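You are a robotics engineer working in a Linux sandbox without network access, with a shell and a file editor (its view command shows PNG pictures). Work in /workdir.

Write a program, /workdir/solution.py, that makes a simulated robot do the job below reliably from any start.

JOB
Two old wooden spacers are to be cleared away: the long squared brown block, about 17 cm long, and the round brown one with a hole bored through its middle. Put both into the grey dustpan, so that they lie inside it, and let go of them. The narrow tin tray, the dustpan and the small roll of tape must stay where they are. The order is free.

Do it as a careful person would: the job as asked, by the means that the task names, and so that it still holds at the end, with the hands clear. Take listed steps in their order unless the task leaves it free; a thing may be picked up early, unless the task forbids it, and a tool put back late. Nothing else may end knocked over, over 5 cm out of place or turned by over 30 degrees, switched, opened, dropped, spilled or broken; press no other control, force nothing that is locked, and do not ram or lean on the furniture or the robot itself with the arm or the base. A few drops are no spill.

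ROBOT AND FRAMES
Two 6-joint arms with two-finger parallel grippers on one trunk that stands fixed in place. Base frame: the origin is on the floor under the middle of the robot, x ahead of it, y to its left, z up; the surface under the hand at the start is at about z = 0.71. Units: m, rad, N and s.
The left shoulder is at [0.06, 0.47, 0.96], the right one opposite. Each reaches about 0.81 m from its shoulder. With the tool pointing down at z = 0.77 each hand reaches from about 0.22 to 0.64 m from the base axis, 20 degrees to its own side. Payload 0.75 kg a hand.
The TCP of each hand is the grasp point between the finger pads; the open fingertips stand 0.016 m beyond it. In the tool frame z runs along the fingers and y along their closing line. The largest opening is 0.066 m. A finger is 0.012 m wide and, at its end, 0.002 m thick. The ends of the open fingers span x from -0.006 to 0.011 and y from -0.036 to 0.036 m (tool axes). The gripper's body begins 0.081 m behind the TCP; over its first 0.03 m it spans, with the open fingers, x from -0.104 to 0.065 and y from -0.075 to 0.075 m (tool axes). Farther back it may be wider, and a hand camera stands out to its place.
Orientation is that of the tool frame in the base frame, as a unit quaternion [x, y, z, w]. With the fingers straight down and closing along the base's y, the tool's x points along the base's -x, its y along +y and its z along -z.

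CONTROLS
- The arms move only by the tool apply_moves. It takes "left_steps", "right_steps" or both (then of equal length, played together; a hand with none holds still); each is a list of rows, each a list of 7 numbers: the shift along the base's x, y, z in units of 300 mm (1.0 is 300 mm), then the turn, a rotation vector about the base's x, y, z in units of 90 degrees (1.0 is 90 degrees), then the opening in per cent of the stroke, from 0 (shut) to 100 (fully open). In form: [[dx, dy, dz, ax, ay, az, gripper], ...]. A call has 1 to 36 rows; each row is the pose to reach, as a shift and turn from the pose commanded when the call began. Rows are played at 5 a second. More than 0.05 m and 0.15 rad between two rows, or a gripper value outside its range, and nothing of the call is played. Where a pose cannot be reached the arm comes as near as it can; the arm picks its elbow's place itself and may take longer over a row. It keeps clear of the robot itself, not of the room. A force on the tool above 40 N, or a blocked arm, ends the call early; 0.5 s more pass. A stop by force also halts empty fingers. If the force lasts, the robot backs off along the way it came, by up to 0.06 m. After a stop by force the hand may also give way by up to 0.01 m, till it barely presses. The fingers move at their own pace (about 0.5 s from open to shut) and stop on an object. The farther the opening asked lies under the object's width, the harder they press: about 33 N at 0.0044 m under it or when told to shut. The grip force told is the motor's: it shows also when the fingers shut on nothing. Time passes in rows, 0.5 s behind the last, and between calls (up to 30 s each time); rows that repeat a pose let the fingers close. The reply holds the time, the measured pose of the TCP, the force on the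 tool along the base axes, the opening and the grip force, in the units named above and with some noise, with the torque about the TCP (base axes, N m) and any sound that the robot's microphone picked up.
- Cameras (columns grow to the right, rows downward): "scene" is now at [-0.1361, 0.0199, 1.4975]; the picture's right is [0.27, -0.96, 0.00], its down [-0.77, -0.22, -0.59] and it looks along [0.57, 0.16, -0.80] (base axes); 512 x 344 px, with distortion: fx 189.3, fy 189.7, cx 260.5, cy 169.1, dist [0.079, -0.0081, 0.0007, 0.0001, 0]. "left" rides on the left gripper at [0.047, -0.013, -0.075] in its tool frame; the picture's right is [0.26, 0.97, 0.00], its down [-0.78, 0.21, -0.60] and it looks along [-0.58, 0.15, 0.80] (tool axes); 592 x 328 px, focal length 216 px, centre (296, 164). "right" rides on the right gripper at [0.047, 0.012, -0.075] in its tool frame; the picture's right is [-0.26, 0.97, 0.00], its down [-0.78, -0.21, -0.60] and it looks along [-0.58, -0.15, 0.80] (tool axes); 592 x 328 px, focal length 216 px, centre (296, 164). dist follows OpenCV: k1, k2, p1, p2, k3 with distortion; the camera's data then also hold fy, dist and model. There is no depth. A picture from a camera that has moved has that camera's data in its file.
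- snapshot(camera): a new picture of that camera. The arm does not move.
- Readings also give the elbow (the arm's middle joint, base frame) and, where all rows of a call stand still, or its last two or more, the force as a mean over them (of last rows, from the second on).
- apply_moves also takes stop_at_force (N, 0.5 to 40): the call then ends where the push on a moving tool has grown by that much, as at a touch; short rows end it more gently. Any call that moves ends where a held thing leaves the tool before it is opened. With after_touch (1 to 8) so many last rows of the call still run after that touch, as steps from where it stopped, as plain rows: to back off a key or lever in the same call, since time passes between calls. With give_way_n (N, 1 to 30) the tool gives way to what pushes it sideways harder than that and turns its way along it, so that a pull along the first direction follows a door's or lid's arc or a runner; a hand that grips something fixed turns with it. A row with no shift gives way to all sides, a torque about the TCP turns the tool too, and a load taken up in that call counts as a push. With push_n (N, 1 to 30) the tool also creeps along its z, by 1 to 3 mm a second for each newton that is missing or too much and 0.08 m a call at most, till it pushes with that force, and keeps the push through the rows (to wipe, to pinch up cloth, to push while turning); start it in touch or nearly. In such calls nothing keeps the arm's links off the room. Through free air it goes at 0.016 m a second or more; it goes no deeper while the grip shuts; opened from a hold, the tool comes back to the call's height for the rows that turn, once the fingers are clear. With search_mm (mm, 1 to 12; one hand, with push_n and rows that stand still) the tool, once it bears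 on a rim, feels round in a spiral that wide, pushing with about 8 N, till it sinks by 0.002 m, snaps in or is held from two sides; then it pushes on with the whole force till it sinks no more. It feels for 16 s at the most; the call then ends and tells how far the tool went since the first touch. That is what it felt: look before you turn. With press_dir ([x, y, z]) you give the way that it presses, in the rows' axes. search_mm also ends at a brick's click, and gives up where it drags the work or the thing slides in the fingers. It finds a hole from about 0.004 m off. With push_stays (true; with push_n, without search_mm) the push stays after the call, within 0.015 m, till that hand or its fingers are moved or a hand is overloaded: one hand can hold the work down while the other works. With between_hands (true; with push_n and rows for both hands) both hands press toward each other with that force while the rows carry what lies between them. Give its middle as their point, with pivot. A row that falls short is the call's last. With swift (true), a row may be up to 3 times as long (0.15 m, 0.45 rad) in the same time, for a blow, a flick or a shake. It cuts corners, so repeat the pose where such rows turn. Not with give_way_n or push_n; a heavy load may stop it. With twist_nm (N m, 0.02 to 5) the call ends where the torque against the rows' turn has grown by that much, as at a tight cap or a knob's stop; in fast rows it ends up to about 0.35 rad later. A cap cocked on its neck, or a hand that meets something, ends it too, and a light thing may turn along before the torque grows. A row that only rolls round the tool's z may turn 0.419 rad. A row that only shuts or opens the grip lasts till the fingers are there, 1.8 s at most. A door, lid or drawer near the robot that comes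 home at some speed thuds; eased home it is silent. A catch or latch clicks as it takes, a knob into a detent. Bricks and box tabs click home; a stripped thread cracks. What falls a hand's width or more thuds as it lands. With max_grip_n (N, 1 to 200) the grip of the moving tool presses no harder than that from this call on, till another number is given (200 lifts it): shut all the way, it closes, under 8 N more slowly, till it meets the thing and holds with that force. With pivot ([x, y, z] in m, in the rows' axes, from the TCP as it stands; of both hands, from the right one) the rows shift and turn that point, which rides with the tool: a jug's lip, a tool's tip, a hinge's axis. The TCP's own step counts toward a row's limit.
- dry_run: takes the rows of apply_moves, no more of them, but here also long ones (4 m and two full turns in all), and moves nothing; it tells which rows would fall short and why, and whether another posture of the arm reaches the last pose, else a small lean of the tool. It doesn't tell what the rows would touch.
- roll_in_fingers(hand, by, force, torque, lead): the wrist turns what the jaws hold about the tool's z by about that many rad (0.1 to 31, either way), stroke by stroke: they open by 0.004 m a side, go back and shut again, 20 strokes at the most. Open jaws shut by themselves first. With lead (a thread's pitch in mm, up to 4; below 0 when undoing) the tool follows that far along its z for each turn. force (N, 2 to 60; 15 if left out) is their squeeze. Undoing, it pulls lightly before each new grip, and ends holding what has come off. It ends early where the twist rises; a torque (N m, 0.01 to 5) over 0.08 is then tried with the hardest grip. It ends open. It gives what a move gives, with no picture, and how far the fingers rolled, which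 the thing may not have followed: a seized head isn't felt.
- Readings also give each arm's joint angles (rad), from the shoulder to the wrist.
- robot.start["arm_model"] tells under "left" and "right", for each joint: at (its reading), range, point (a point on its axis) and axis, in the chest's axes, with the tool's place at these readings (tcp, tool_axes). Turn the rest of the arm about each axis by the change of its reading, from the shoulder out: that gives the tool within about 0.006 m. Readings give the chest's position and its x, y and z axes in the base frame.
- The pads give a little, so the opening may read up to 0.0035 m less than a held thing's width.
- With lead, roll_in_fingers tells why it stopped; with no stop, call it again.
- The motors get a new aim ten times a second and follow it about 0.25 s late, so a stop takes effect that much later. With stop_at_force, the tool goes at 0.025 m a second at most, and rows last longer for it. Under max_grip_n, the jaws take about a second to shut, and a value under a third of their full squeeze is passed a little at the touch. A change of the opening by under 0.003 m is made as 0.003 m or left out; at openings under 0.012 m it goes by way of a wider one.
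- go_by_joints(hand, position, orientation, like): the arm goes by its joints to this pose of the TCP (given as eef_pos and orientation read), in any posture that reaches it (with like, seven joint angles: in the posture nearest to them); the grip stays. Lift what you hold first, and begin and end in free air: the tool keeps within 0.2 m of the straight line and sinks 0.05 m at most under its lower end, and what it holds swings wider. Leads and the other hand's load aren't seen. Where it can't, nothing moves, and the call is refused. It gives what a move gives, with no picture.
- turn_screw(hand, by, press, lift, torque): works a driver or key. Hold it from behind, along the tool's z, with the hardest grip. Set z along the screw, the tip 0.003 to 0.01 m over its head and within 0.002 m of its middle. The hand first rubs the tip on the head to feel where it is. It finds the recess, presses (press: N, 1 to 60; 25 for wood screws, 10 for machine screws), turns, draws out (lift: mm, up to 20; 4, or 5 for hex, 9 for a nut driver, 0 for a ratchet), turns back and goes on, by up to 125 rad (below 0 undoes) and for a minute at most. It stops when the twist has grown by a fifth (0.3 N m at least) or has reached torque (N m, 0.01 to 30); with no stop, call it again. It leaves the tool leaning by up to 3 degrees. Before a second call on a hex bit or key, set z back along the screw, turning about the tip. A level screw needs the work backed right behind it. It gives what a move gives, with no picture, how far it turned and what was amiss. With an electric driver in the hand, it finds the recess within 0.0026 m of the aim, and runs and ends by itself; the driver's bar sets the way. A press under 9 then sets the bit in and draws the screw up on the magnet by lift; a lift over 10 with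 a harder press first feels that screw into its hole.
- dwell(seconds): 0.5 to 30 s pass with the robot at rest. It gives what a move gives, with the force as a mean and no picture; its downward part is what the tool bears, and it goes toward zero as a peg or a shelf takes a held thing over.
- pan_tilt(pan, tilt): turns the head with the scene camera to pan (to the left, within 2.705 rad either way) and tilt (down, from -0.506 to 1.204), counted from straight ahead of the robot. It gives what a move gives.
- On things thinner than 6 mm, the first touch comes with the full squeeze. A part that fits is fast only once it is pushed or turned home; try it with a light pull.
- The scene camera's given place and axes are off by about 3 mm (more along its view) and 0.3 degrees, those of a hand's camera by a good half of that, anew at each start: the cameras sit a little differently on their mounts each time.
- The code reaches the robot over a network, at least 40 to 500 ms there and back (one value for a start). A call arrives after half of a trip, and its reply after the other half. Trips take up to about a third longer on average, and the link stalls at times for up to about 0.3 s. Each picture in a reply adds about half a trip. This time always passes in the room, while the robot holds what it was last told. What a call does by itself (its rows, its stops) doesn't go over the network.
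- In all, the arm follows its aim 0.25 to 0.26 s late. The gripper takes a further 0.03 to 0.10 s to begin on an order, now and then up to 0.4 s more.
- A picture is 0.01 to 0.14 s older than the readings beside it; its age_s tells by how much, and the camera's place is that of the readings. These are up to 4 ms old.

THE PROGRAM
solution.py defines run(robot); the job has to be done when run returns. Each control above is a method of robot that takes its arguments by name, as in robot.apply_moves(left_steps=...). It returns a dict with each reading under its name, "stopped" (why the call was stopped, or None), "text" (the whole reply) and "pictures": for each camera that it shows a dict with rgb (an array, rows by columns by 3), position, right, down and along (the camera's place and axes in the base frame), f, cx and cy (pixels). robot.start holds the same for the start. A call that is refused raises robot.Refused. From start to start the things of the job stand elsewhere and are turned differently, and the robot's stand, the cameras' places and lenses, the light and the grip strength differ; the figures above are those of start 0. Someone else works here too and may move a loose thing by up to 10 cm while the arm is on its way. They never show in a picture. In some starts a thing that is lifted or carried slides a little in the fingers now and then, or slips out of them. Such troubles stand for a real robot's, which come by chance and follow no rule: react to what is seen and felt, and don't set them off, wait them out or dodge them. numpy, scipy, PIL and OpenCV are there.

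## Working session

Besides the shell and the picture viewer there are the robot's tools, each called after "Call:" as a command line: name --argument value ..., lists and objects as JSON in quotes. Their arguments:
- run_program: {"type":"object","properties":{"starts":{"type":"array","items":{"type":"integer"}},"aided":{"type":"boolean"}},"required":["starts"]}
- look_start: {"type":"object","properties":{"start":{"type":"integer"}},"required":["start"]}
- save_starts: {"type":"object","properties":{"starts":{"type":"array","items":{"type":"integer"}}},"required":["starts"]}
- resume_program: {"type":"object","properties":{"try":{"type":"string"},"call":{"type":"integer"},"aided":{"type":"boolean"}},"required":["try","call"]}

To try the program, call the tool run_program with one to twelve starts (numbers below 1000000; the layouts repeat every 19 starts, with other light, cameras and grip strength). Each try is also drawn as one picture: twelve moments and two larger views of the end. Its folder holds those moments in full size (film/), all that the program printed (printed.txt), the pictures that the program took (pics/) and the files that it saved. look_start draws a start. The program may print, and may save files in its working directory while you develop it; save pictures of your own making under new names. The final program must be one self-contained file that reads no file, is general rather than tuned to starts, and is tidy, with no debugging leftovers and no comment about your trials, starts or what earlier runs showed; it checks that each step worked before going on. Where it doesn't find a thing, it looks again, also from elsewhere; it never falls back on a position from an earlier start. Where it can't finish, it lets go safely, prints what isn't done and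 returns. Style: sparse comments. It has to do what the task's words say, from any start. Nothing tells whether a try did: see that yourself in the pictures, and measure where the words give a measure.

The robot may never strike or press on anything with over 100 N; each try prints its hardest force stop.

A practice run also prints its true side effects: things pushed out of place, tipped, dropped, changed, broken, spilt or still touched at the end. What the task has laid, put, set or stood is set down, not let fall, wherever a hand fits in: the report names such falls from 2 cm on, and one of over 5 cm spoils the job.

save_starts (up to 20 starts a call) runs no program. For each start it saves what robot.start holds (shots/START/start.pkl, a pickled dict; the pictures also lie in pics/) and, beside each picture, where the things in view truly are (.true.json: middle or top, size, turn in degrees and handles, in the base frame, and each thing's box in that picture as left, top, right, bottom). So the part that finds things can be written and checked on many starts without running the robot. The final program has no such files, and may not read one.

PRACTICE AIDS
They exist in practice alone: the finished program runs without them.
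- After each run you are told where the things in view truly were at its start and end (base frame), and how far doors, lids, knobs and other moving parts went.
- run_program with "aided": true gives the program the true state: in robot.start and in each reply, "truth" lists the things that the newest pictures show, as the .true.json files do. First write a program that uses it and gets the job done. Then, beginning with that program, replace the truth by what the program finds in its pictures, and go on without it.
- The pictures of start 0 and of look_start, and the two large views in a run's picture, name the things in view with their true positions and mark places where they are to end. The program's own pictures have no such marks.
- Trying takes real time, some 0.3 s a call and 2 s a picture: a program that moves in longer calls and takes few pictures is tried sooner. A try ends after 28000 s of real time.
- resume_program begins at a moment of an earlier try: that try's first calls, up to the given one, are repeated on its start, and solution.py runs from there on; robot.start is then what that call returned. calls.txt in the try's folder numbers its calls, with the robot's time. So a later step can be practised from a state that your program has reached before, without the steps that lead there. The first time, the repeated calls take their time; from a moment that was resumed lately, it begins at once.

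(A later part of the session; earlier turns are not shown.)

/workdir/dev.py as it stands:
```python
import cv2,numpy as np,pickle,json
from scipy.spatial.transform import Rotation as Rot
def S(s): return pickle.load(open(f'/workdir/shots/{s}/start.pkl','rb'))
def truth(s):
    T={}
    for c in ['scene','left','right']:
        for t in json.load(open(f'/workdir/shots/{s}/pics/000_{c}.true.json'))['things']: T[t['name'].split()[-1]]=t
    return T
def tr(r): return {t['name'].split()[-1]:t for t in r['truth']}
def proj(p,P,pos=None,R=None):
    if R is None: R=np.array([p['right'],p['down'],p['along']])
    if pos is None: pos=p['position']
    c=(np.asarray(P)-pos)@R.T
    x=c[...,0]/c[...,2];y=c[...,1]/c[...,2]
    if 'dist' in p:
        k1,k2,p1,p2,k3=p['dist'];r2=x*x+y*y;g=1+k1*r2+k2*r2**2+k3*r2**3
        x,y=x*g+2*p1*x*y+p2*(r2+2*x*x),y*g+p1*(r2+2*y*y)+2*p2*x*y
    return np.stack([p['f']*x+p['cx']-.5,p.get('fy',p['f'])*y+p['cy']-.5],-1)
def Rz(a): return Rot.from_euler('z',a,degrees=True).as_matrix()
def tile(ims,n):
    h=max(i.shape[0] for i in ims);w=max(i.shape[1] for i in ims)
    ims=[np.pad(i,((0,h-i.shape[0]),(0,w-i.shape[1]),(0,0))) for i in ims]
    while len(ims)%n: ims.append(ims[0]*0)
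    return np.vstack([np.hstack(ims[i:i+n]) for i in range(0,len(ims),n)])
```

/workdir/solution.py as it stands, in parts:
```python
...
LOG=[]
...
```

View /workdir/pics/a.png

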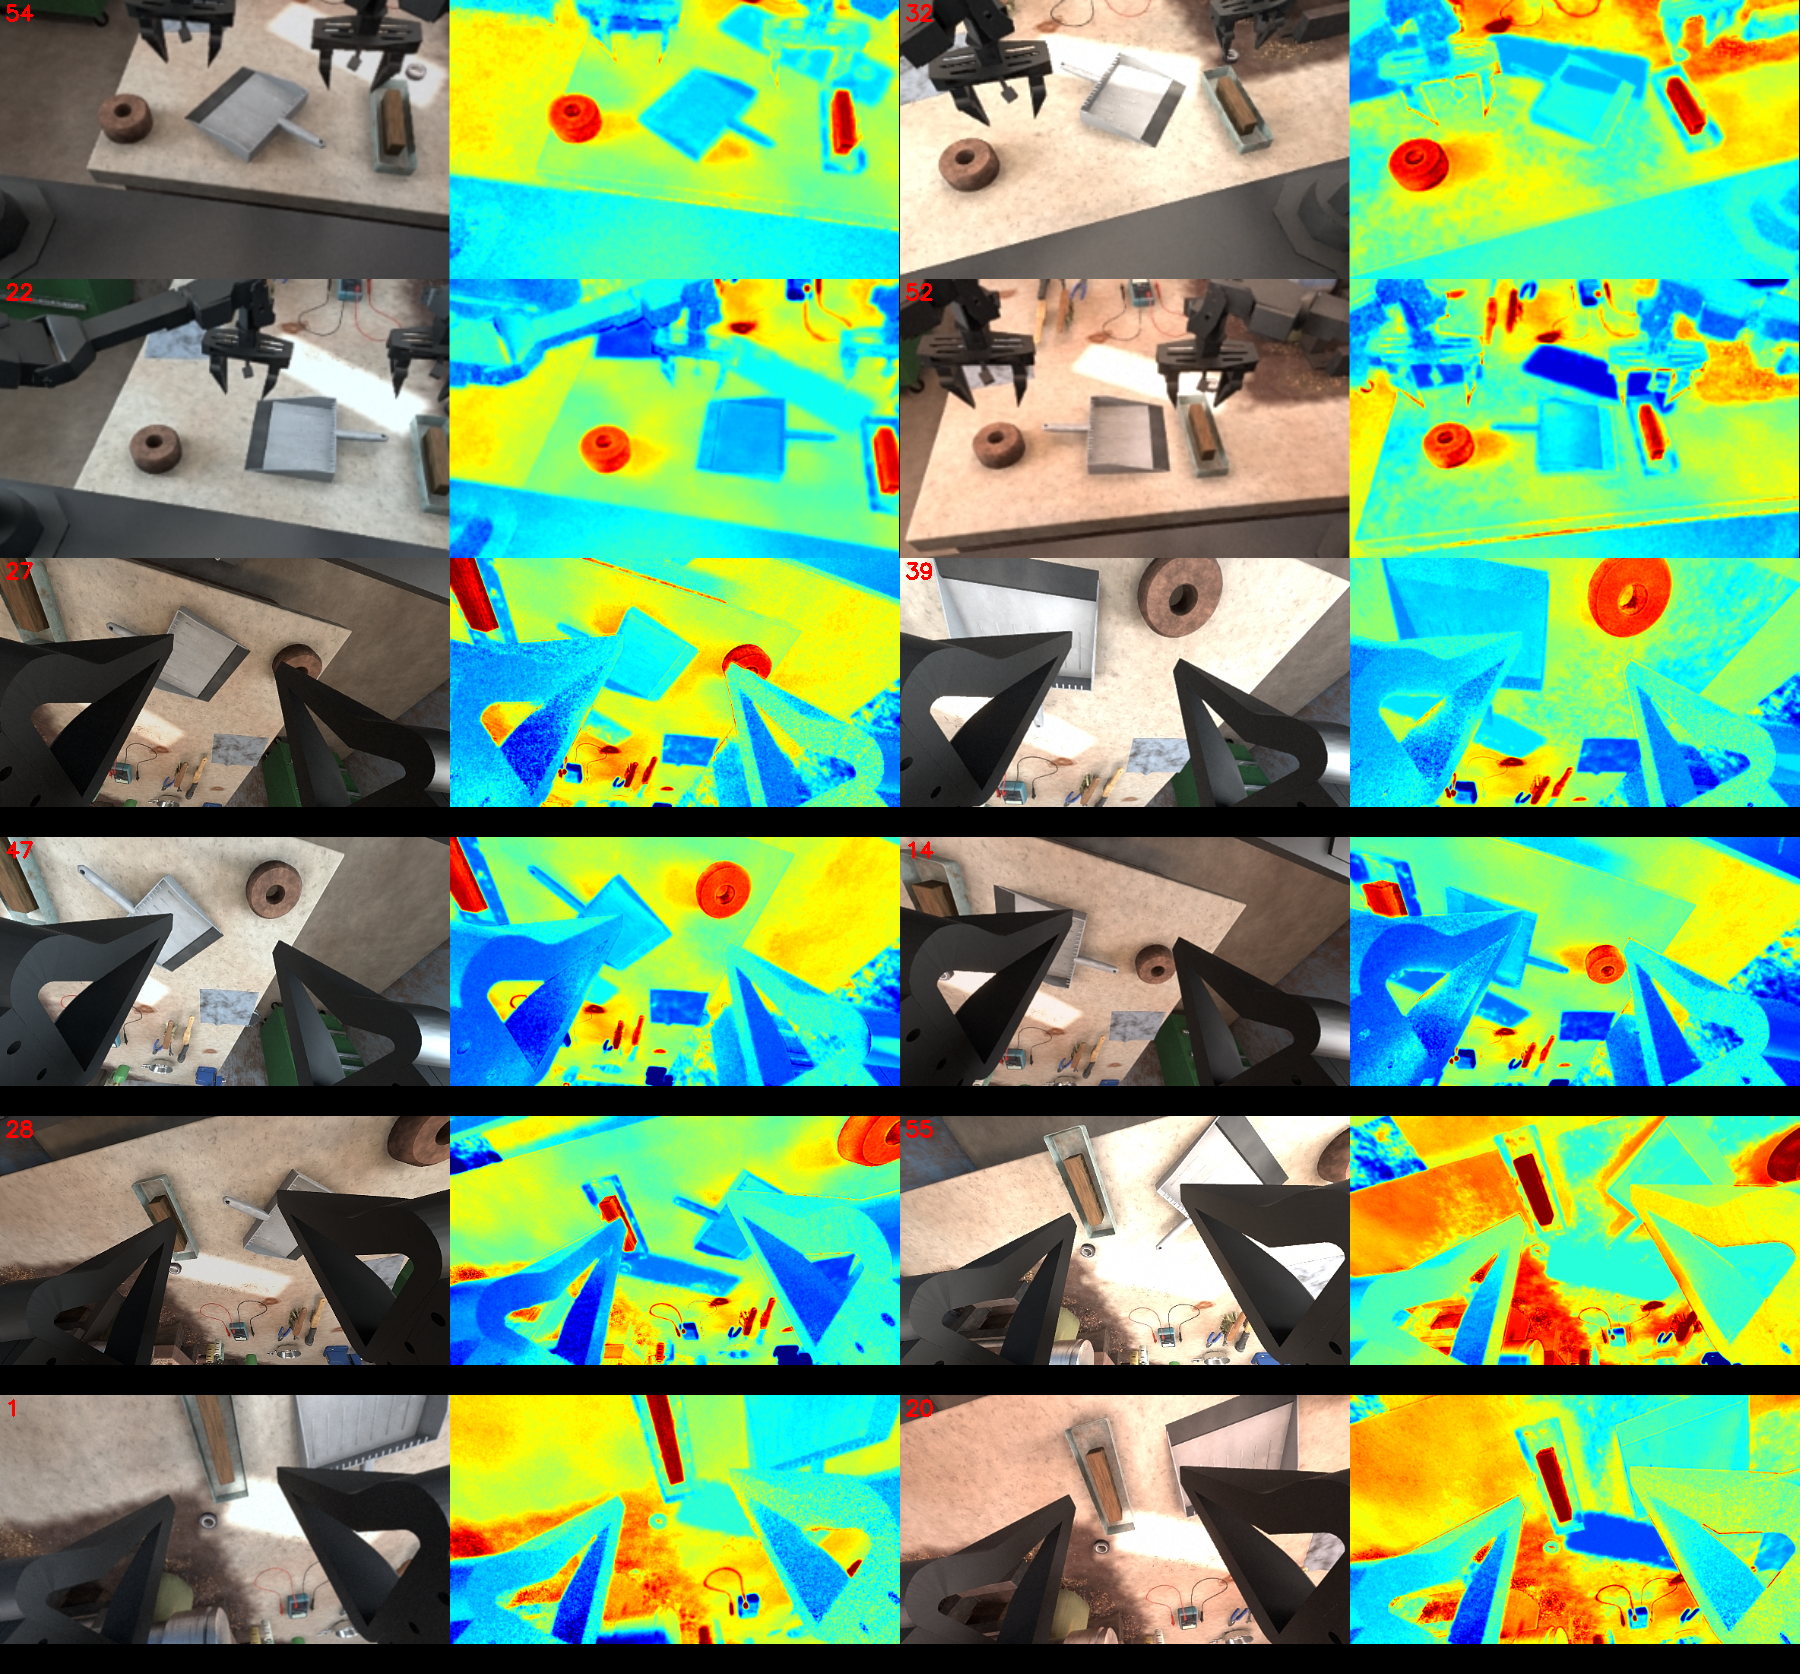

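```bash
cd /workdir; mkdir -p src; cat > src/a_head.py <<'E'
"""Puts the long wooden block and the bored wooden wheel into the dustpan."""
import itertools
from dataclasses import dataclass, field, replace

import cv2
import numpy as np
from scipy.spatial import ConvexHull
from scipy.spatial.transform import Rotation

BENCH = 0.71
UP = np.array([0.0, 0.0, 1.0])
HANDS = ("left", "right")

WHEEL_R, HOLE_R, WHEEL_H = 0.0605, 0.021, 0.06
BLOCK = np.array([0.17, 0.035, 0.05])
TRAY = np.array([0.27, 0.085, 0.04])

# The dustpan's frame: origin on the bench, x from the handle toward the lip.
PAN_BACK, PAN_KINK, PAN_LIP, PAN_FRONT = -0.05, 0.005, 0.127, 0.1715
PAN_HALF, PAN_H, PAN_SHEET, PAN_TEETH = 0.1225, 0.058, 0.003, 0.012
PAN_HANDLE = -0.1715


def turn(vector):
    return Rotation.from_rotvec(vector).as_matrix()


def rotvec(matrix):
    return Rotation.from_matrix(matrix).as_rotvec()


def unit(v):
    return v / np.maximum(np.linalg.norm(v, axis=-1, keepdims=True), 1e-9)


def wrap(angle, period=2 * np.pi):
    return (angle + period / 2) % period - period / 2


def grid(*axes):
    return np.stack(np.meshgrid(*axes, indexing="ij"), -1).reshape(-1, len(axes))


def circle(radius, z, count=48):
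    a = np.arange(count) * 2 * np.pi / count
    return np.c_[radius * np.cos(a), radius * np.sin(a), np.full(count, z)]


@dataclass
class Pose:
    p: np.ndarray
    R: np.ndarray

    @staticmethod
    def level(x, y, z, yaw=0.0):
        return Pose(np.array([x, y, z], float), turn(UP * yaw))

    @property
    def yaw(self):
        return np.arctan2(self.R[1, 0], self.R[0, 0])

    def __call__(self, points):
        return np.asarray(points) @ self.R.T + self.p

    def __matmul__(self, other):
        return Pose(self(other.p), self.R @ other.R)

    def inv(self):
        return Pose(-self.R.T @ self.p, self.R.T)

    def moved(self, shift, spin=(0.0, 0.0, 0.0)):
        return Pose(self.p + shift, turn(spin) @ self.R)

    def to(self, other):
        """The shift and the rotation vector that lead to the other pose."""
        return other.p - self.p, rotvec(other.R @ self.R.T)

E
cat > src/b_vision.py <<'E'

# ---------------------------------------------------------------- seeing

@dataclass
class Shape:
    """A convex outline, and inner lines that are dark on their left as seen from above."""
    corners: np.ndarray
    cue: tuple
    lines: list = field(default_factory=list)


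# A cue weighs the steps in warmth and in lightness that are met on leaving a thing.
WOOD_CUE, PAN_CUE, DARK_CUE = (-7.0, 0.0), (10.0, 0.8), (0.0, 3.5)
SHAPES = {
    "wheel": Shape(np.r_[circle(WHEEL_R, WHEEL_H / 2), circle(WHEEL_R, -WHEEL_H / 2)], WOOD_CUE,
                   [circle(HOLE_R, WHEEL_H / 2, 32)[np.r_[:32, 0]]]),
    "block": Shape(grid(*[(-s / 2, s / 2) for s in BLOCK]), WOOD_CUE),
    "pan": Shape(np.array([(x, y, z) for y in (-PAN_HALF, PAN_HALF) for x, z in (
        (PAN_BACK, 0), (PAN_BACK, PAN_H), (PAN_KINK, PAN_H), (0.16, 0.008), (PAN_FRONT, 0))]), PAN_CUE,
        [np.array([(PAN_LIP, 0.11, 0.005), (PAN_LIP, -0.11, 0.005)])]),
}


def finger_points(opening, side):
    """Corners of one finger in the tool frame."""
    sections = ((0.016, 0.006, 0.002), (-0.035, 0.021, 0.026), (-0.048, 0.03, 0.026), (-0.06, 0.025, 0.026))
    return np.array([(x, side * (opening / 2 + y), z) for z, half, thick in sections
                     for x in (-half, half) for y in (0, thick)])


class View:
    """A picture with its camera. Its channels: three of colour, warmth, lightness, validity."""

    def __init__(self, picture):
        self.eye = np.array(picture["position"], float)
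        self.axes = np.array([picture[k] for k in ("right", "down", "along")], float)
        self.focal = np.array([picture["f"], picture.get("fy", picture["f"])])
        self.centre = np.array([picture["cx"], picture["cy"]]) - 0.5
        self.dist = picture.get("dist")
        self.rgb = cv2.GaussianBlur(picture["rgb"].astype(np.float32), (0, 0), 0.7)
        r, g, b = cv2.split(self.rgb)
        grey = (r + g + b) / 3
        self.data = np.dstack([grey, 2 * (r - g), 2 * (g - b), np.log((r + 10) / (b + 10)),
                               np.log(grey + 10), np.ones_like(grey)])
        self.data[[0, -1], :, 5] = self.data[:, [0, -1], 5] = 0

    def project(self, points):
        c = (points - self.eye) @ self.axes.T
        xy = c[..., :2] / np.maximum(c[..., 2:], 0.005)
        if self.dist is not None:
            k1, k2, p1, p2, k3 = self.dist
            x, y = xy[..., :1], xy[..., 1:]
            r2 = np.minimum(x * x + y * y, 4.0)
            xy = xy * (1 + r2 * (k1 + r2 * (k2 + r2 * k3)) + 2 * (p1 * y + p2 * x)) + r2 * [p2, p1]
        return xy * self.focal + self.centre

    def sample(self, uv):
        flat = np.clip(uv.reshape(-1, 2), -9, 9999).astype(np.float32)
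        padded = np.resize(flat, (len(flat) // 1024 + 1, 1024, 2))
        values = np.dstack([cv2.remap(np.ascontiguousarray(part), padded, None, cv2.INTER_LINEAR)
                            for part in np.dsplit(self.data, 2)])
        return values.reshape(-1, 6)[:len(flat)].reshape(uv.shape[:-1] + (6,))

    def at(self, points):
        return self.sample(self.project(points))

    def hide(self, points, margin):
        hull = cv2.convexHull(np.clip(self.project(points), -9999, 9999).round().astype(np.int32))
        mask = np.zeros(self.data.shape[:2], np.uint8)
        cv2.fillConvexPoly(mask, hull, 1)
        cv2.polylines(mask, [hull], True, 1, 2 * margin + 1)
        self.data[mask > 0, 5] = 0


def outline(view, shape, pose, spacing=0.005):
    """Points of the shape's lines in its own frame, their outward normals in the picture, their cues."""
    order = cv2.convexHull(view.project(pose(shape.corners)).astype(np.float32),
                           clockwise=True, returnPoints=False)[:, 0]
    curves = [(shape.corners[np.r_[order, order[0]]], shape.cue)]
    if (view.eye - pose.p) @ pose.R[:, 2] > 0.05:
        curves += [(line, DARK_CUE) for line in shape.lines]
    points, tangents, cues = [], [], []
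    for curve, cue in curves:
        for a, b in zip(curve, curve[1:]):
            count = max(1, round(np.linalg.norm(b - a) / spacing))
            points += [a + (b - a) * (k + 0.5) / count for k in range(count)]
            tangents += [unit(b - a)] * count
            cues += [cue] * count
    points = np.array(points)
    along = unit(view.project(pose(points + 0.001 * np.array(tangents))) - view.project(pose(points)))
    return points, along[:, ::-1] * [-1, 1], np.array(cues)


def contrast(inner, outer, cues):
    """How well two sides of a line agree with its cue, from -1 to 1, and where both are visible."""
    seen = np.minimum(inner[..., 5], outer[..., 5]) > 0.99
    return np.clip(((outer - inner)[..., 3:5] * cues).sum(-1), -1, 1) * seen, seen


def find_edges(view, uv, normals, cues, span):
    """For each point: how far along its normal the edge lies, how clear it is, and whether it is in view."""
    k = np.arange(-span - 3, span + 4)
    profile = view.sample(uv[:, None] + k[:, None] * normals[:, None])
    step, seen = contrast(profile[:, :-6], profile[:, 6:], cues[:, None])
    slope = np.linalg.norm(profile[:, 4:-2, :3] - profile[:, 2:-4, :3], axis=-1)
    response = np.sqrt(slope) * np.maximum(step, 0) * np.exp(-0.5 * (k[3:-3] / span) ** 2)
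    best = np.clip(response.argmax(1), 1, 2 * span - 1)
    rows = np.arange(len(uv))
    left, peak, right = (slope[rows, best + d] for d in (-1, 0, 1))
    fraction = np.clip(0.5 * (right - left) / np.maximum(2 * peak - left - right, 1e-3), -1, 1)
    return best - span + fraction, np.maximum(step[rows, best], 0), seen[:, span]


@dataclass
class Fit:
    pose: Pose
    quality: float
    seen: float


def fit(view, shape, pose, slack, spans, prior=None, tolerance=1.5):
    """Moves the shape onto the picture's edges. slack: how far it may shift and turn from the prior."""
    prior, slack = prior or pose, np.array(slack, float)
    for span in spans:
        points, normals, cues = outline(view, shape, pose)
        uv = view.project(pose(points))
        offsets, clarity, seen = find_edges(view, uv, normals, cues, span)
        goal = (uv * normals).sum(1) + offsets
        scale = max(span / 3, tolerance * 0.7)
        for _ in range(4):
            def misses(trial):
                return (view.project(trial(points)) * normals).sum(1) - goal
            miss = misses(pose)
            J = np.array([misses(pose.moved(e[:3], e[3:])) - miss for e in np.eye(6) * 1e-4]).T * 1e4
            weight = clarity * seen / (1 + (miss / scale) ** 2) / (2.5 * scale) ** 2
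            strayed = np.concatenate(prior.to(pose))
            step = -np.linalg.solve(J.T * weight @ J + np.diag(slack ** -2),
                                    J.T @ (weight * miss) + strayed / slack ** 2)
            pose = pose.moved(step[:3], step[3:])
    good = seen & (clarity > 0.4) & (np.abs(miss) < tolerance)
    return Fit(pose, good.sum() / max(seen.sum(), 1), seen.mean())


def best_shift(view, shape, pose, shifts, gap):
    """The shifted pose whose outline has the best contrast, gap pixels to either side."""
    points, normals, cues = outline(view, shape, pose, 0.008)
    uv = view.project(pose(points) + shifts[:, None])
    score, seen = contrast(view.sample(uv - gap * normals), view.sample(uv + gap * normals), cues)
    score = score.sum(1) / np.maximum(seen.sum(1), 0.4 * len(points))
    return score.max(), pose.moved(shifts[score.argmax()])

E
cat > build.sh <<'E'
cat src/[a-z]_*.py > ${1:-solution.py}
E
sh build.sh lib.py
cat >> dev.py <<'E'
def draw(view,shape,pose,im=None,k=1,col=(0,255,0)):
    import lib
    if im is None: im=cv2.resize(view.rgb[...,::-1].astype('u1'),None,fx=k,fy=k,interpolation=cv2.INTER_CUBIC)
    P,n,c=lib.outline(view,shape,pose)
    uv=view.project(pose(P));ok=view.sample(uv)[:,5]>.99
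    for (u,v),o in zip((uv+.5)*k-.5,ok):
        if abs(u)<5000 and abs(v)<5000: cv2.circle(im,(int(round(u)),int(round(v))),1,col if o else (0,0,255),-1)
    return im
def tpose(T,name):
    import lib
    t=T[{'pan':'dustpan','block':'offcut'}.get(name,name)]
    return lib.Pose.level(*t['centre'][:2],0.71 if name=='pan' else t['centre'][2],np.radians(t['yaw']+(90 if name=='block' else 0)))
E
cat > t1.py <<'E'
from dev import *
from lib import *
np.set_printoptions(precision=1,suppress=True,linewidth=200)
L=pickle.load(open('runs/004_start5/log.pkl','rb'))
out=[]
for i,name in [(6,'wheel'),(8,'wheel'),(12,'wheel'),(16,'pan'),(20,'pan'),(22,'pan'),(25,'block'),(29,'block'),(31,'block'),(37,'pan'),(39,'pan'),(41,'pan')]:
    (h,p),=L[i]['pictures'].items();r=L[i-1]
    v=View(p);tool=Pose(np.array(r[h+'_eef_pos']),Rot.from_quat(r[h+'_orientation']).as_matrix())
    for s in(-1,1): v.hide(tool(finger_points(r[h+'_opening'],s)),5)
    t=tpose(tr(L[i]),name);sh=SHAPES[name]
    a=np.arange(-0.03,0.031,0.003)
    sc,p0=max((best_shift(v,sh,t.moved(0,UP*y),grid(a,a,[0]),5) for y in (-.08,0,.08)),key=lambda x:x[0])
    f=fit(v,sh,p0,[.03,.03,.008,.07,.07,.1 if name!='wheel' else 1e-4],[14,10,7,5,4,4],tolerance=2.5)
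    tt=t@f.pose.inv()@tool
    d,w=tool.to(tt)
    print(i,name,'%.2f %.2f %.2f'%(sc,f.quality,f.seen),'true-read',d*1000,np.degrees(w),'in tool',np.degrees(tool.R.T@w))
    out.append(draw(v,sh,f.pose))
cv2.imwrite('pics/a.png',tile(out,3))
E
python3 t1.py
```

```text
6 wheel 1.00 0.92 0.74 true-read [-1.4 -8.6  3.7] [ 0.7 -2.6  4.6] in tool [-0.8 -2.6 -4.6]
8 wheel 0.90 0.86 0.80 true-read [-2.9 -9.5  4.8] [ 1.7 -2.8 -4.6] in tool [-1.7 -2.8  4.6]
12 wheel 0.86 0.73 0.70 true-read [-0.9  0.3  1.8] [-1.7 -3.   0. ] in tool [-1.7 -3.   0. ]
16 pan 1.00 1.00 0.56 true-read [ 5.5 -2.9  9.9] [-1.9  1.4  0.5] in tool [ 1.9  1.4 -0.4]
20 pan 0.92 0.98 0.60 true-read [-2.5  3.  10.5] [-3.4  0.5 -0.3] in tool [ 2.1 -2.7  0.4]
22 pan 0.78 0.76 0.50 true-read [-4.6 -5.1 13.5] [-1.3 -0.   0.6] in tool [-0.7 -1.1 -0.6]
25 block 1.00 1.00 0.76 true-read [-1.4 -2.   2. ] [-0.1 -0.1  1.3] in tool [ 0.1 -0.1 -1.3]
29 block 1.00 1.00 0.76 true-read [-2.3 -0.2  3. ] [-0.2  0.2  1.4] in tool [ 0.2  0.2 -1.4]
31 block 1.00 1.00 0.77 true-read [-2.7 -0.1  2.8] [-0.2  0.1  1.4] in tool [ 0.2  0.1 -1.4]
37 pan 0.86 0.99 0.36 true-read [-2.6 -5.   6.6] [-0.4  0.5  0.3] in tool [ 0.4  0.4 -0.3]
39 pan 0.96 0.95 0.65 true-read [-3.7 -0.4 10.6] [-2.1  0.6  0.6] in tool [ 0.5  2.1 -0.5]
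41 pan 0.85 0.92 0.56 true-read [-6.2 -2.7 11.6] [-2.   0.   1.2] in tool [-1.   1.8 -1.1]
```

View /workdir/pics/a.png

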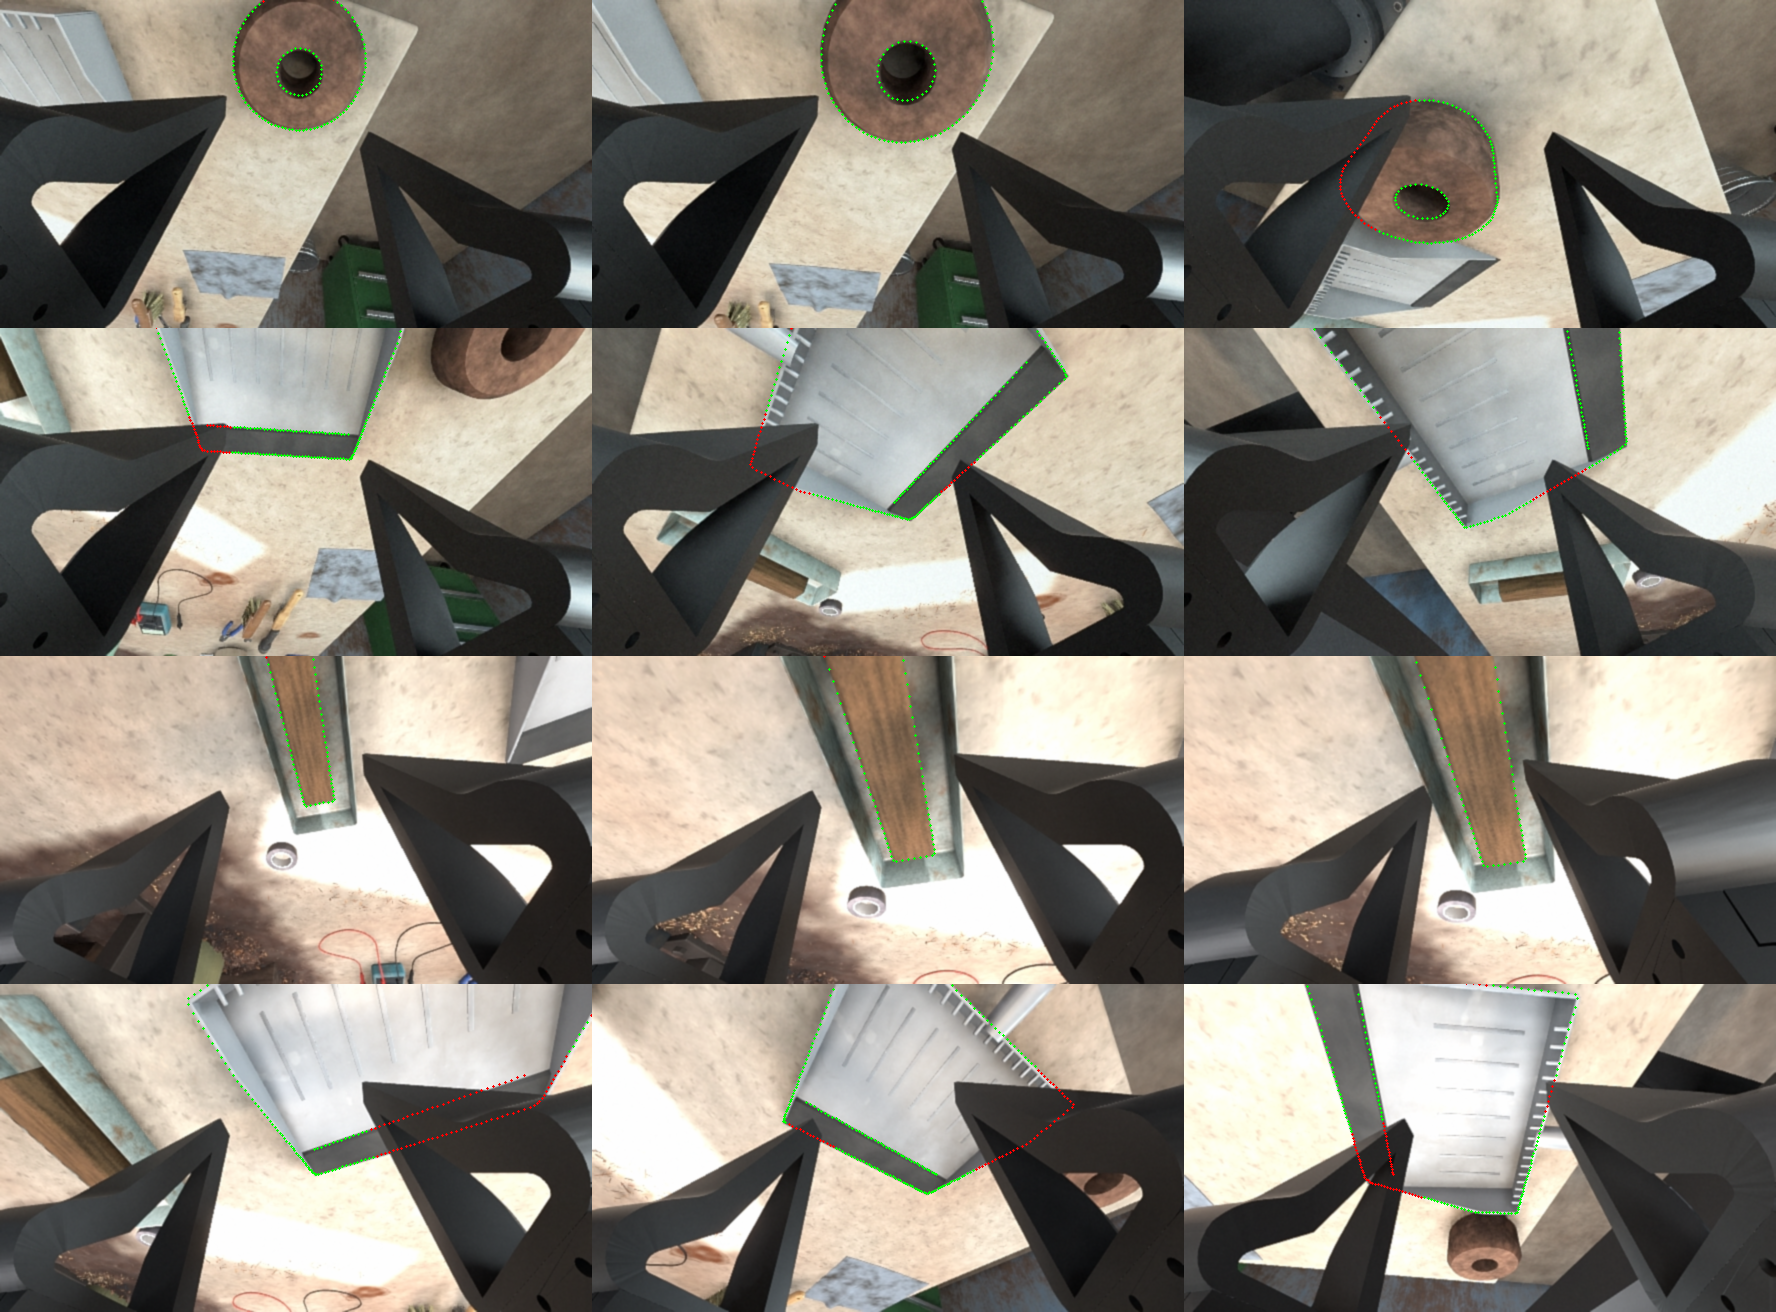

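```bash
cd /workdir; cat > t2.py <<'E'
from dev import *
from lib import *
from scipy.optimize import least_squares
import scipy.sparse as sp,sys
np.set_printoptions(precision=4,suppress=True,linewidth=200)
name=sys.argv[1]
L=pickle.load(open('runs/004_start5/log.pkl','rb'))
items=[]
for i in range(6,42):
    for h,p in L[i]['pictures'].items(): items.append((p,h,L[i-1],tr(L[i])))
for s in range(57):
    d=S(s)
    for h in HANDS: items.append((d['pictures'][h],h,d,truth(s)))
def shape(q):
    if name=='pan':
        B,K,Lp,H,E,EH,LZ,FZ,W=q
        return Shape(np.array([(x, y, z) for y in (-W, W) for x, z in ((B, 0), (B, H), (K, H), (E, EH), (PAN_FRONT, FZ),(PAN_FRONT,0))]), PAN_CUE,[np.array([(Lp, 0.11, LZ), (Lp, -0.11, LZ)])])
    R,r,R2,hz=q
    return Shape(np.r_[circle(R, .03), circle(R2, -.03)], WOOD_CUE,[circle(r, hz, 32)[np.r_[:32, 0]]])
q0=np.array([-.05,.005,.127,.055,.16,.008,.005,.001,.1225] if name=='pan' else [.0605,.021,.0605,.03]);q=q0.copy()
V=[]
for p,h,r,T in items:
    v=View(p);tool=Pose(np.array(r[h+'_eef_pos']),Rot.from_quat(r[h+'_orientation']).as_matrix())
    for s in(-1,1): v.hide(tool(finger_points(r[h+'_opening'],s)),5)
    t=tpose(T,name);sh=shape(q)
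    P,_,_=outline(v,sh,t)
    if (v.at(t(P))[:,5]>.99).mean()<.5: continue
    a=np.arange(-0.04,0.041,0.004)
    sc,p0=max((best_shift(v,sh,t.moved(0,UP*y),grid(a,a,[0]),5) for y in ((-.08,0,.08) if name=='pan' else (0,))),key=lambda x:x[0])
    f=fit(v,sh,p0,[.03,.03,.015,.07,.07,.1 if name!='wheel' else 1e-4],[14,10,7,5,4,4],tolerance=2.5)
    if f.quality>.75 and f.seen>.45: V.append([v,f.pose,t,tool,h])
print(len(V))
def curves(v,sh,pose):
    o=cv2.convexHull(v.project(pose(sh.corners)).astype('f4'),clockwise=True,returnPoints=False)[:,0]
    cs=[sh.corners[np.r_[o,o[0]]]]+sh.lines
    return np.vstack([v.project(pose(c[:-1])) for c in cs]),np.vstack([v.project(pose(c[1:])) for c in cs])
for it in range(2):
    sh=shape(q);E=[]
    for v,pose,t,tool,h in V:
        P,n,c=outline(v,sh,pose,.008);uv=v.project(pose(P));o,cl,se=find_edges(v,uv,n,c,4)
        E.append((uv+o[:,None]*n)[se&(cl>.5)])
    nq=len(q)
    def res(x):
        sh=shape(x[:nq]);out=[]
        for k,(v,pose,t,tool,h) in enumerate(V):
            e=x[nq+6*k:nq+6*k+6];ps=pose.moved(e[:3],e[3:]);A,B=curves(v,sh,ps)
            D=B-A;W=E[k][:,None]-A;u=np.clip((W*D).sum(-1)/(D*D+1e-9).sum(-1),0,1);d=np.linalg.norm(W-u[...,None]*D,axis=-1);j=d.argmin(1);I=np.arange(len(j))
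            out.append(d[I,j]*np.sign(D[j,0]*W[I,j,1]-D[j,1]*W[I,j,0]))
            dd,w=tool.to(t@ps.inv()@tool);out.append(np.r_[dd/.006,w/.06])
        out.append((x[:nq]-q0)/.01)
        return np.concatenate(out)
    Sp=sp.lil_matrix((len(res(np.r_[q,np.zeros(6*len(V))])),nq+6*len(V)));Sp[:,:nq]=1;i=0
    for k in range(len(V)): n=len(E[k])+6;Sp[i:i+n,nq+6*k:nq+6*k+6]=1;i+=n
    r=least_squares(res,np.r_[q,np.zeros(6*len(V))],jac_sparsity=Sp,loss='soft_l1',f_scale=.7,x_scale='jac',max_nfev=25)
    q=r.x[:nq];print(q,np.median(abs(r.fun)))
    for k in range(len(V)): e=r.x[nq+6*k:nq+6*k+6];V[k][1]=V[k][1].moved(e[:3],e[3:])
for hh in HANDS:
    D=np.array([np.r_[tool.to(t@ps.inv()@tool)[0]*1000,np.degrees(tool.to(t@ps.inv()@tool)[1])] for v,ps,t,tool,h in V if h==hh])
    if len(D): print(hh,len(D),D.mean(0).round(1),D.std(0).round(1),abs(D).max(0).round(1))
E
time python3 t2.py pan; time python3 t2.py wheel
```

```text
81
[-0.0432  0.0097  0.1262  0.0477  0.1579  0.0041  0.0047  0.0001  0.12  ] 0.18369225068177464
[-0.0431  0.0093  0.1261  0.0476  0.1578  0.004   0.0047 -0.      0.12  ] 0.15695343341281312
left 40 [-2.3 -1.3  0.2 -1.   0.9 -0.3] [4.3 5.5 3.5 2.6 2.  2.3] [12.1 18.4 10.4  5.3  5.5  7.2]
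right 41 [ 1.5 -1.  -0.7 -0.8 -0.2 -0.3] [15.5 11.1  6.3  2.3  2.7  2. ] [93.6 51.6 24.9  7.3 10.3  4.7]
59
[0.0619 0.0214 0.0585 0.0392] 0.28441760133696026
[0.0625 0.0216 0.0597 0.0392] 0.28912688353717975
left 58 [-0.9 -4.1 16.1 -0.3  1.3  0.1] [4.5 4.8 7.6 2.4 2.1 2.6] [15.  15.6 36.7  7.1  5.9  9.2]
right 1 [ 2.2 -6.3 36.3 -5.5 -1.4  1.2] [0. 0. 0. 0. 0. 0.] [ 2.2  6.3 36.3  5.5  1.4  1.2]
real	0m30.508s
user	0m29.198s
sys	0m1.315s

real	0m27.671s
user	0m27.320s
sys	0m0.540s
```

```bash
cd /workdir; python3 - <<'E'
from dev import *
L=pickle.load(open('runs/004_start5/log.pkl','rb'))
def crop(r,c,x0,y0,w):
    im=r['pictures'][c]['rgb'][y0:y0+w,x0:x0+w,::-1]
    return (255*(cv2.resize(im,None,fx=480/w,fy=480/w,interpolation=cv2.INTER_CUBIC)/255.)**.7).astype('u1')
cv2.imwrite('pics/a.png',tile([crop(L[41],'right',255,218,90),crop(L[14],'left',235,100,140),crop(L[8],'left',220,0,190),crop(S(3),'left',360,40,115),crop(S(1),'left',300,0,125),crop(S(4),'left',355,28,120)],3))
E
```

```text
(no output)
```

View /workdir/pics/a.png

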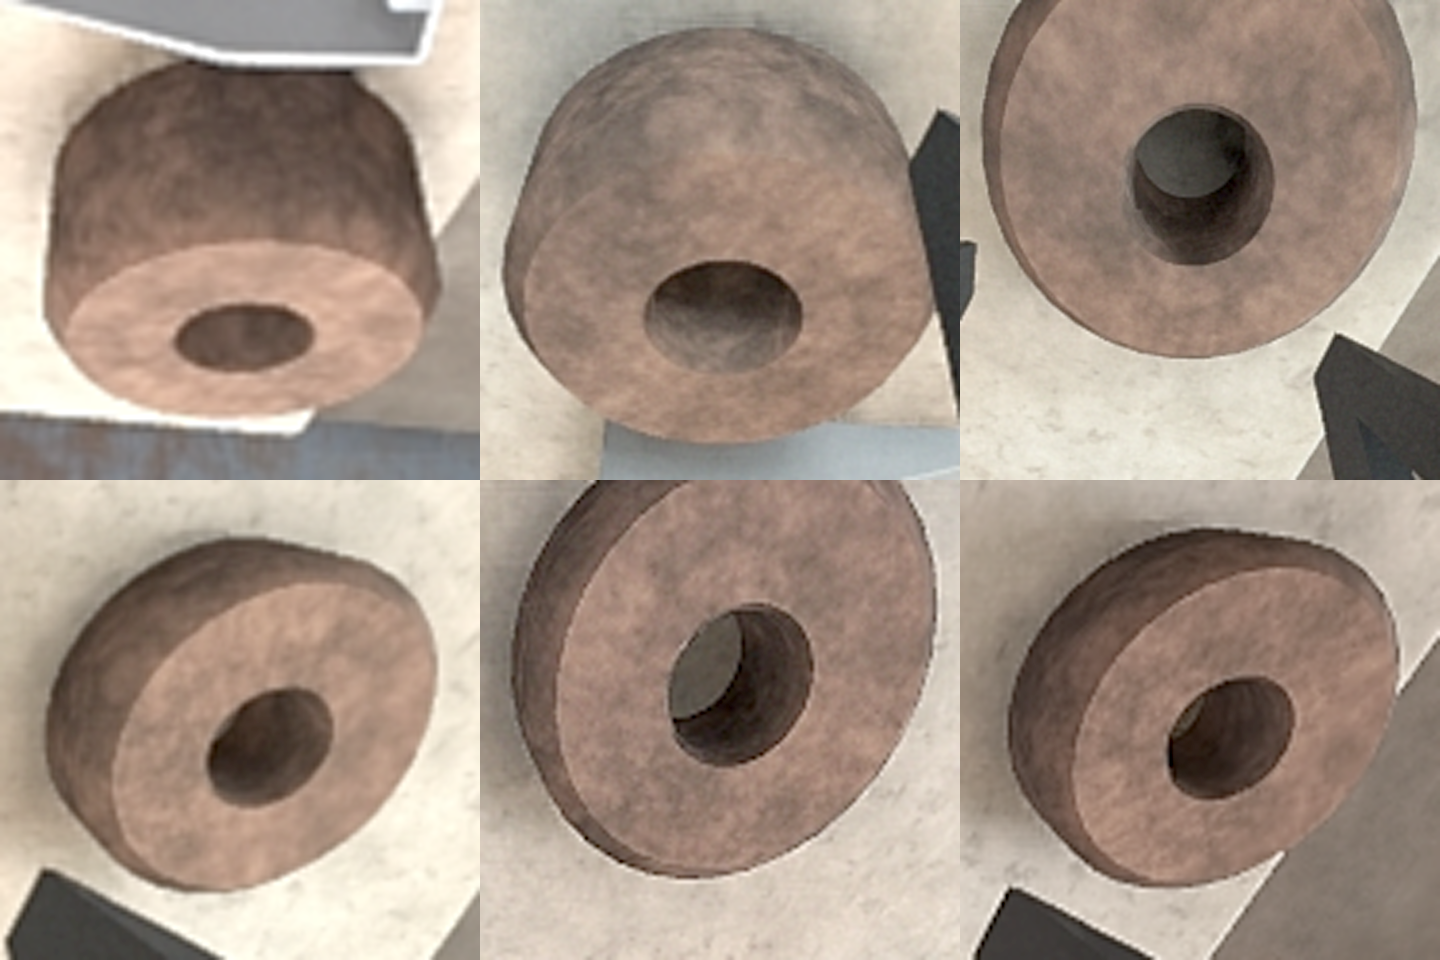

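```bash
cd /workdir; python3 - <<'E'
s=open('t2.py').read()
s=s.replace("R,r,R2,hz=q\n    return Shape(np.r_[circle(R, .03), circle(R2, -.03)], WOOD_CUE,[circle(r, hz, 32)[np.r_[:32, 0]]])","R,r,R2,hz=q\n    return Shape(np.r_[circle(R2, .03), circle(R2, -.03),circle(R,hz),circle(R,-hz)], WOOD_CUE,[circle(r, .03, 32)[np.r_[:32, 0]]])").replace("[.0605,.021,.0605,.03]","[.0605,.02,.055,.016]")
open('t2.py','w').write(s)
E
python3 t2.py wheel
```

```text
60
[0.0612 0.0213 0.0542 0.0213] 0.13921418908651573
[0.0613 0.0213 0.0543 0.0213] 0.11847590498450371
left 59 [-0.2 -2.6 -4.5  0.4  0.8 -0.1] [2.3 4.  2.6 2.4 2.  2.7] [ 6.4 11.3 11.3  5.   5.6  9. ]
right 1 [-0.8  0.5 -2.5 -1.5 -0.1  1. ] [0. 0. 0. 0. 0. 0.] [0.8 0.5 2.5 1.5 0.1 1. ]
```

```bash
cd /workdir; python3 - <<'E'
s=open('src/a_head.py').read()
s=s.replace("WHEEL_R, HOLE_R, WHEEL_H = 0.0605, 0.021, 0.06","WHEEL_R, WHEEL_FACE_R, HOLE_R, WHEEL_H, WHEEL_BAND = 0.062, 0.055, 0.0216, 0.06, 0.043")
s=s.replace("-0.05, 0.005, 0.127, 0.1715","-0.043, 0.009, 0.126, 0.1715").replace("0.1225, 0.058, 0.003, 0.012","0.12, 0.048, 0.003, 0.012")
open('src/a_head.py','w').write(s)
s=open('src/b_vision.py').read()
s=s.replace("Shape(np.r_[circle(WHEEL_R, WHEEL_H / 2), circle(WHEEL_R, -WHEEL_H / 2)], WOOD_CUE,","Shape(np.vstack([circle(r, side * h / 2) for side in (-1, 1)\n                              for r, h in ((WHEEL_FACE_R, WHEEL_H), (WHEEL_R, WHEEL_BAND))]), WOOD_CUE,")
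s=s.replace("(0.16, 0.008), (PAN_FRONT, 0)","(0.158, 0.004), (PAN_FRONT, 0)")
open('src/b_vision.py','w').write(s)
E
cat src/a_head.py > solution.py; cat >> solution.py <<'E'
import pickle
DOWN=np.diag([-1.,1,-1])
def run(robot):
    st={'r':robot.start};LOG=[]
    def pose(h): return Pose(np.array(st['r'][h+'_eef_pos']),Rotation.from_quat(st['r'][h+'_orientation']).as_matrix())
    cmd={h:pose(h) for h in HANDS}
    def go(h,t,g=100,step=0.03,hold=2,**kw):
        d,w=cmd[h].to(t)
        n=max(1,int(np.ceil(max(np.linalg.norm(d)/step,np.linalg.norm(w)/0.12))))
        rows=[list(d*k/n/0.3)+list(w*k/n/(np.pi/2))+[g] for k in list(range(1,n+1))+[n]*hold]
        r=st['r']=robot.apply_moves(**{h+'_steps':rows},**kw)
        e=t.to(pose(h))
        print(h,t.p.round(3),'err',(e[0]*1000).round(1),np.degrees(e[1]).round(1),r[h+'_force'],r['stopped'],kw,r['t'])
        LOG.append((h,t.p,t.R,r))
        cmd[h]=pose(h) if r['stopped'] else t
    P=lambda x,y,z:Pose(np.array([x,y,z]),DOWN)
    go('left',P(0.25,0.5,1.0))
    h='right'
    for x,y in ((0.33,-0.2),(0.33,-0.02),(0.33,0.04)):
        go(h,P(x,y,0.86))
        go(h,P(x,y,0.86))
        for z in (0.82,0.80,0.78,0.77,0.76): go(h,P(x,y,z),step=0.01)
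        go(h,P(x,y,0.71),step=0.005,hold=0,stop_at_force=8)
        go(h,cmd[h])
        go(h,cmd[h].moved(-0.005*UP))
        go(h,cmd[h].moved(-0.005*UP))
        go(h,cmd[h].moved(-0.005*UP))
        go(h,P(x,y,0.78))
        go(h,P(x,y,0.86))
    for y in (0.05,0.06,0.07): 
        go(h,P(0.33,y,0.80));go(h,P(0.33,y-.05,0.80))
    pickle.dump(LOG,open('log.pkl','wb'))
E
```

```text
(no output)
```

Call:
run_program --starts '[15]' --aided true

```text
start 15: the program ran to its end; ended at 79 s after 49 calls; force stops 0; side effects: none; picture: runs/008_start15/film.png
truly, at the start (base frame, m): wood offcut middle [0.45, -0.41, 0.739], turned -90.0 degrees; dustpan middle [0.581, -0.098, 0.742], turned 84.0 degrees; bored wood wheel middle [0.291, 0.21, 0.74], turned -112.0 degrees; tin spares tray middle [0.45, -0.41, 0.73], turned 0.0 degrees
truly, at the end (base frame, m): wood offcut middle [0.45, -0.41, 0.739], turned -90.0 degrees; dustpan middle [0.581, -0.098, 0.742], turned 84.0 degrees; bored wood wheel middle [0.291, 0.21, 0.74], turned -112.0 degrees

right [ 0.33  -0.022  0.722] err [-0.1  0.3  4.6] [0. 0. 0.] [-1.6, -3.5, 3.8] None {} 43.0
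right [ 0.33  -0.022  0.716] err [0.7 0.8 9.6] [ 0.2 -0.2 -0.1] [-6.3, -10.6, 9.0] None {} 44.3
right [ 0.33  -0.022  0.712] err [ 0.9  0.9 14.5] [ 0.2 -0.3 -0.3] [-9.1, -15.9, 16.7] None {} 45.5
right [ 0.33 -0.02  0.78] err [ -1.7  -5.6 -16.6] [-1.7  0.8 -0.2] [1.8, 1.4, -8.4] None {} 47.1
right [ 0.33 -0.02  0.86] err [ -0.1  -2.6 -16.5] [-1.7  0.8 -0.2] [-1.2, -3.7, -9.0] None {} 48.7
right [0.33 0.04 0.86] err [3.4 0.4 4.5] [ 0.3 -0.5 -0.1] [-15.9, -31.8, -2.9] None {} 50.1
right [0.33 0.04 0.86] err [3.4 0.6 4.6] [ 0.3 -0.5 -0.1] [-14.5, -29.0, -2.4] None {} 51.4
right [0.33 0.04 0.82] err [3.6 3.3 9.1] [ 0.8 -0.6 -0.1] [4.9, 6.3, 5.9] None {} 53.4
right [0.33 0.04 0.8 ] err [4.  4.  9.5] [ 0.8 -0.6 -0.1] [3.5, 4.9, 5.2] None {} 54.8
right [0.33 0.04 0.78] err [3.6 3.9 9.6] [ 0.7 -0.6 -0.1] [2.3, 3.8, 4.2] None {} 56.4
right [0.33 0.04 0.77] err [3.2 3.5 9. ] [ 0.7 -0.6  0. ] [4.3, 6.6, 6.2] None {} 57.8
right [0.33 0.04 0.76] err [3.3 3.5 8.8] [ 0.7 -0.6  0. ] [1.6, 2.9, 5.2] None {} 59.2
right [0.33 0.04 0.71] err [ 1.9  0.5 30.6] [ 0.  -0.3  0. ] [-4.3, -9.7, -1.2] stopped in row 7 (right hand): the force on the tool changed by as much as was asked; the commanded pose now lies on the row's line, as far along as the tool got {'stop_at_force': 8} 61.3
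right [0.332 0.04  0.741] err [0.1 0.2 0.3] [ 0.  -0.1  0. ] [-3.5, -7.0, -2.9] None {} 62.6
right [0.332 0.04  0.736] err [0.7 0.7 5.5] [ 0.1 -0.1  0. ] [-2.8, -5.0, 1.8] None {} 64.2
right [0.332 0.04  0.731] err [ 1.3  3.4 10.5] [ 0.8 -0.3  0. ] [-1.0, -0.2, 4.3] None {} 65.4
right [0.332 0.04  0.726] err [ 1.6  4.2 13.8] [ 1.1 -0.5  0. ] [-4.9, -7.7, 5.3] None {} 66.6
right [0.33 0.04 0.78] err [ -1.4  -3.6 -15.9] [-1.3  0.7 -0.1] [-1.0, -2.7, -9.2] None {} 68.0
right [0.33 0.04 0.86] err [  1.2   1.6 -15.7] [-1.3  0.7 -0.1] [1.8, 2.1, -7.6] None {} 69.6
right [0.33 0.05 0.8 ] err [ 4.1  3.4 12.7] [ 0.8 -0.5  0. ] [-10.5, -21.9, 3.5] None {} 71.2
right [0.33 0.   0.8 ] err [-1.5  1.7 -8.3] [-0.8  0.5  0. ] [13.2, 26.2, -6.2] None {} 72.6
right [0.33 0.06 0.8 ] err [ 4.   3.7 11.6] [ 1.  -0.3  0. ] [-16.3, -33.6, 0.3] None {} 74.0
right [0.33 0.01 0.8 ] err [-1.9  0.8 -9.1] [-0.8  0.6 -0.1] [14.4, 27.0, -5.3] None {} 75.4
right [0.33 0.07 0.8 ] err [ 3.6  2.  11. ] [ 1.1 -0.5  0. ] [-7.5, -17.3, 1.6] None {} 77.1
right [0.33 0.02 0.8 ] err [ -2.2   0.6 -10.2] [-0.8  0.6 -0.1] [15.2, 29.2, -6.3] None {} 78.5
```

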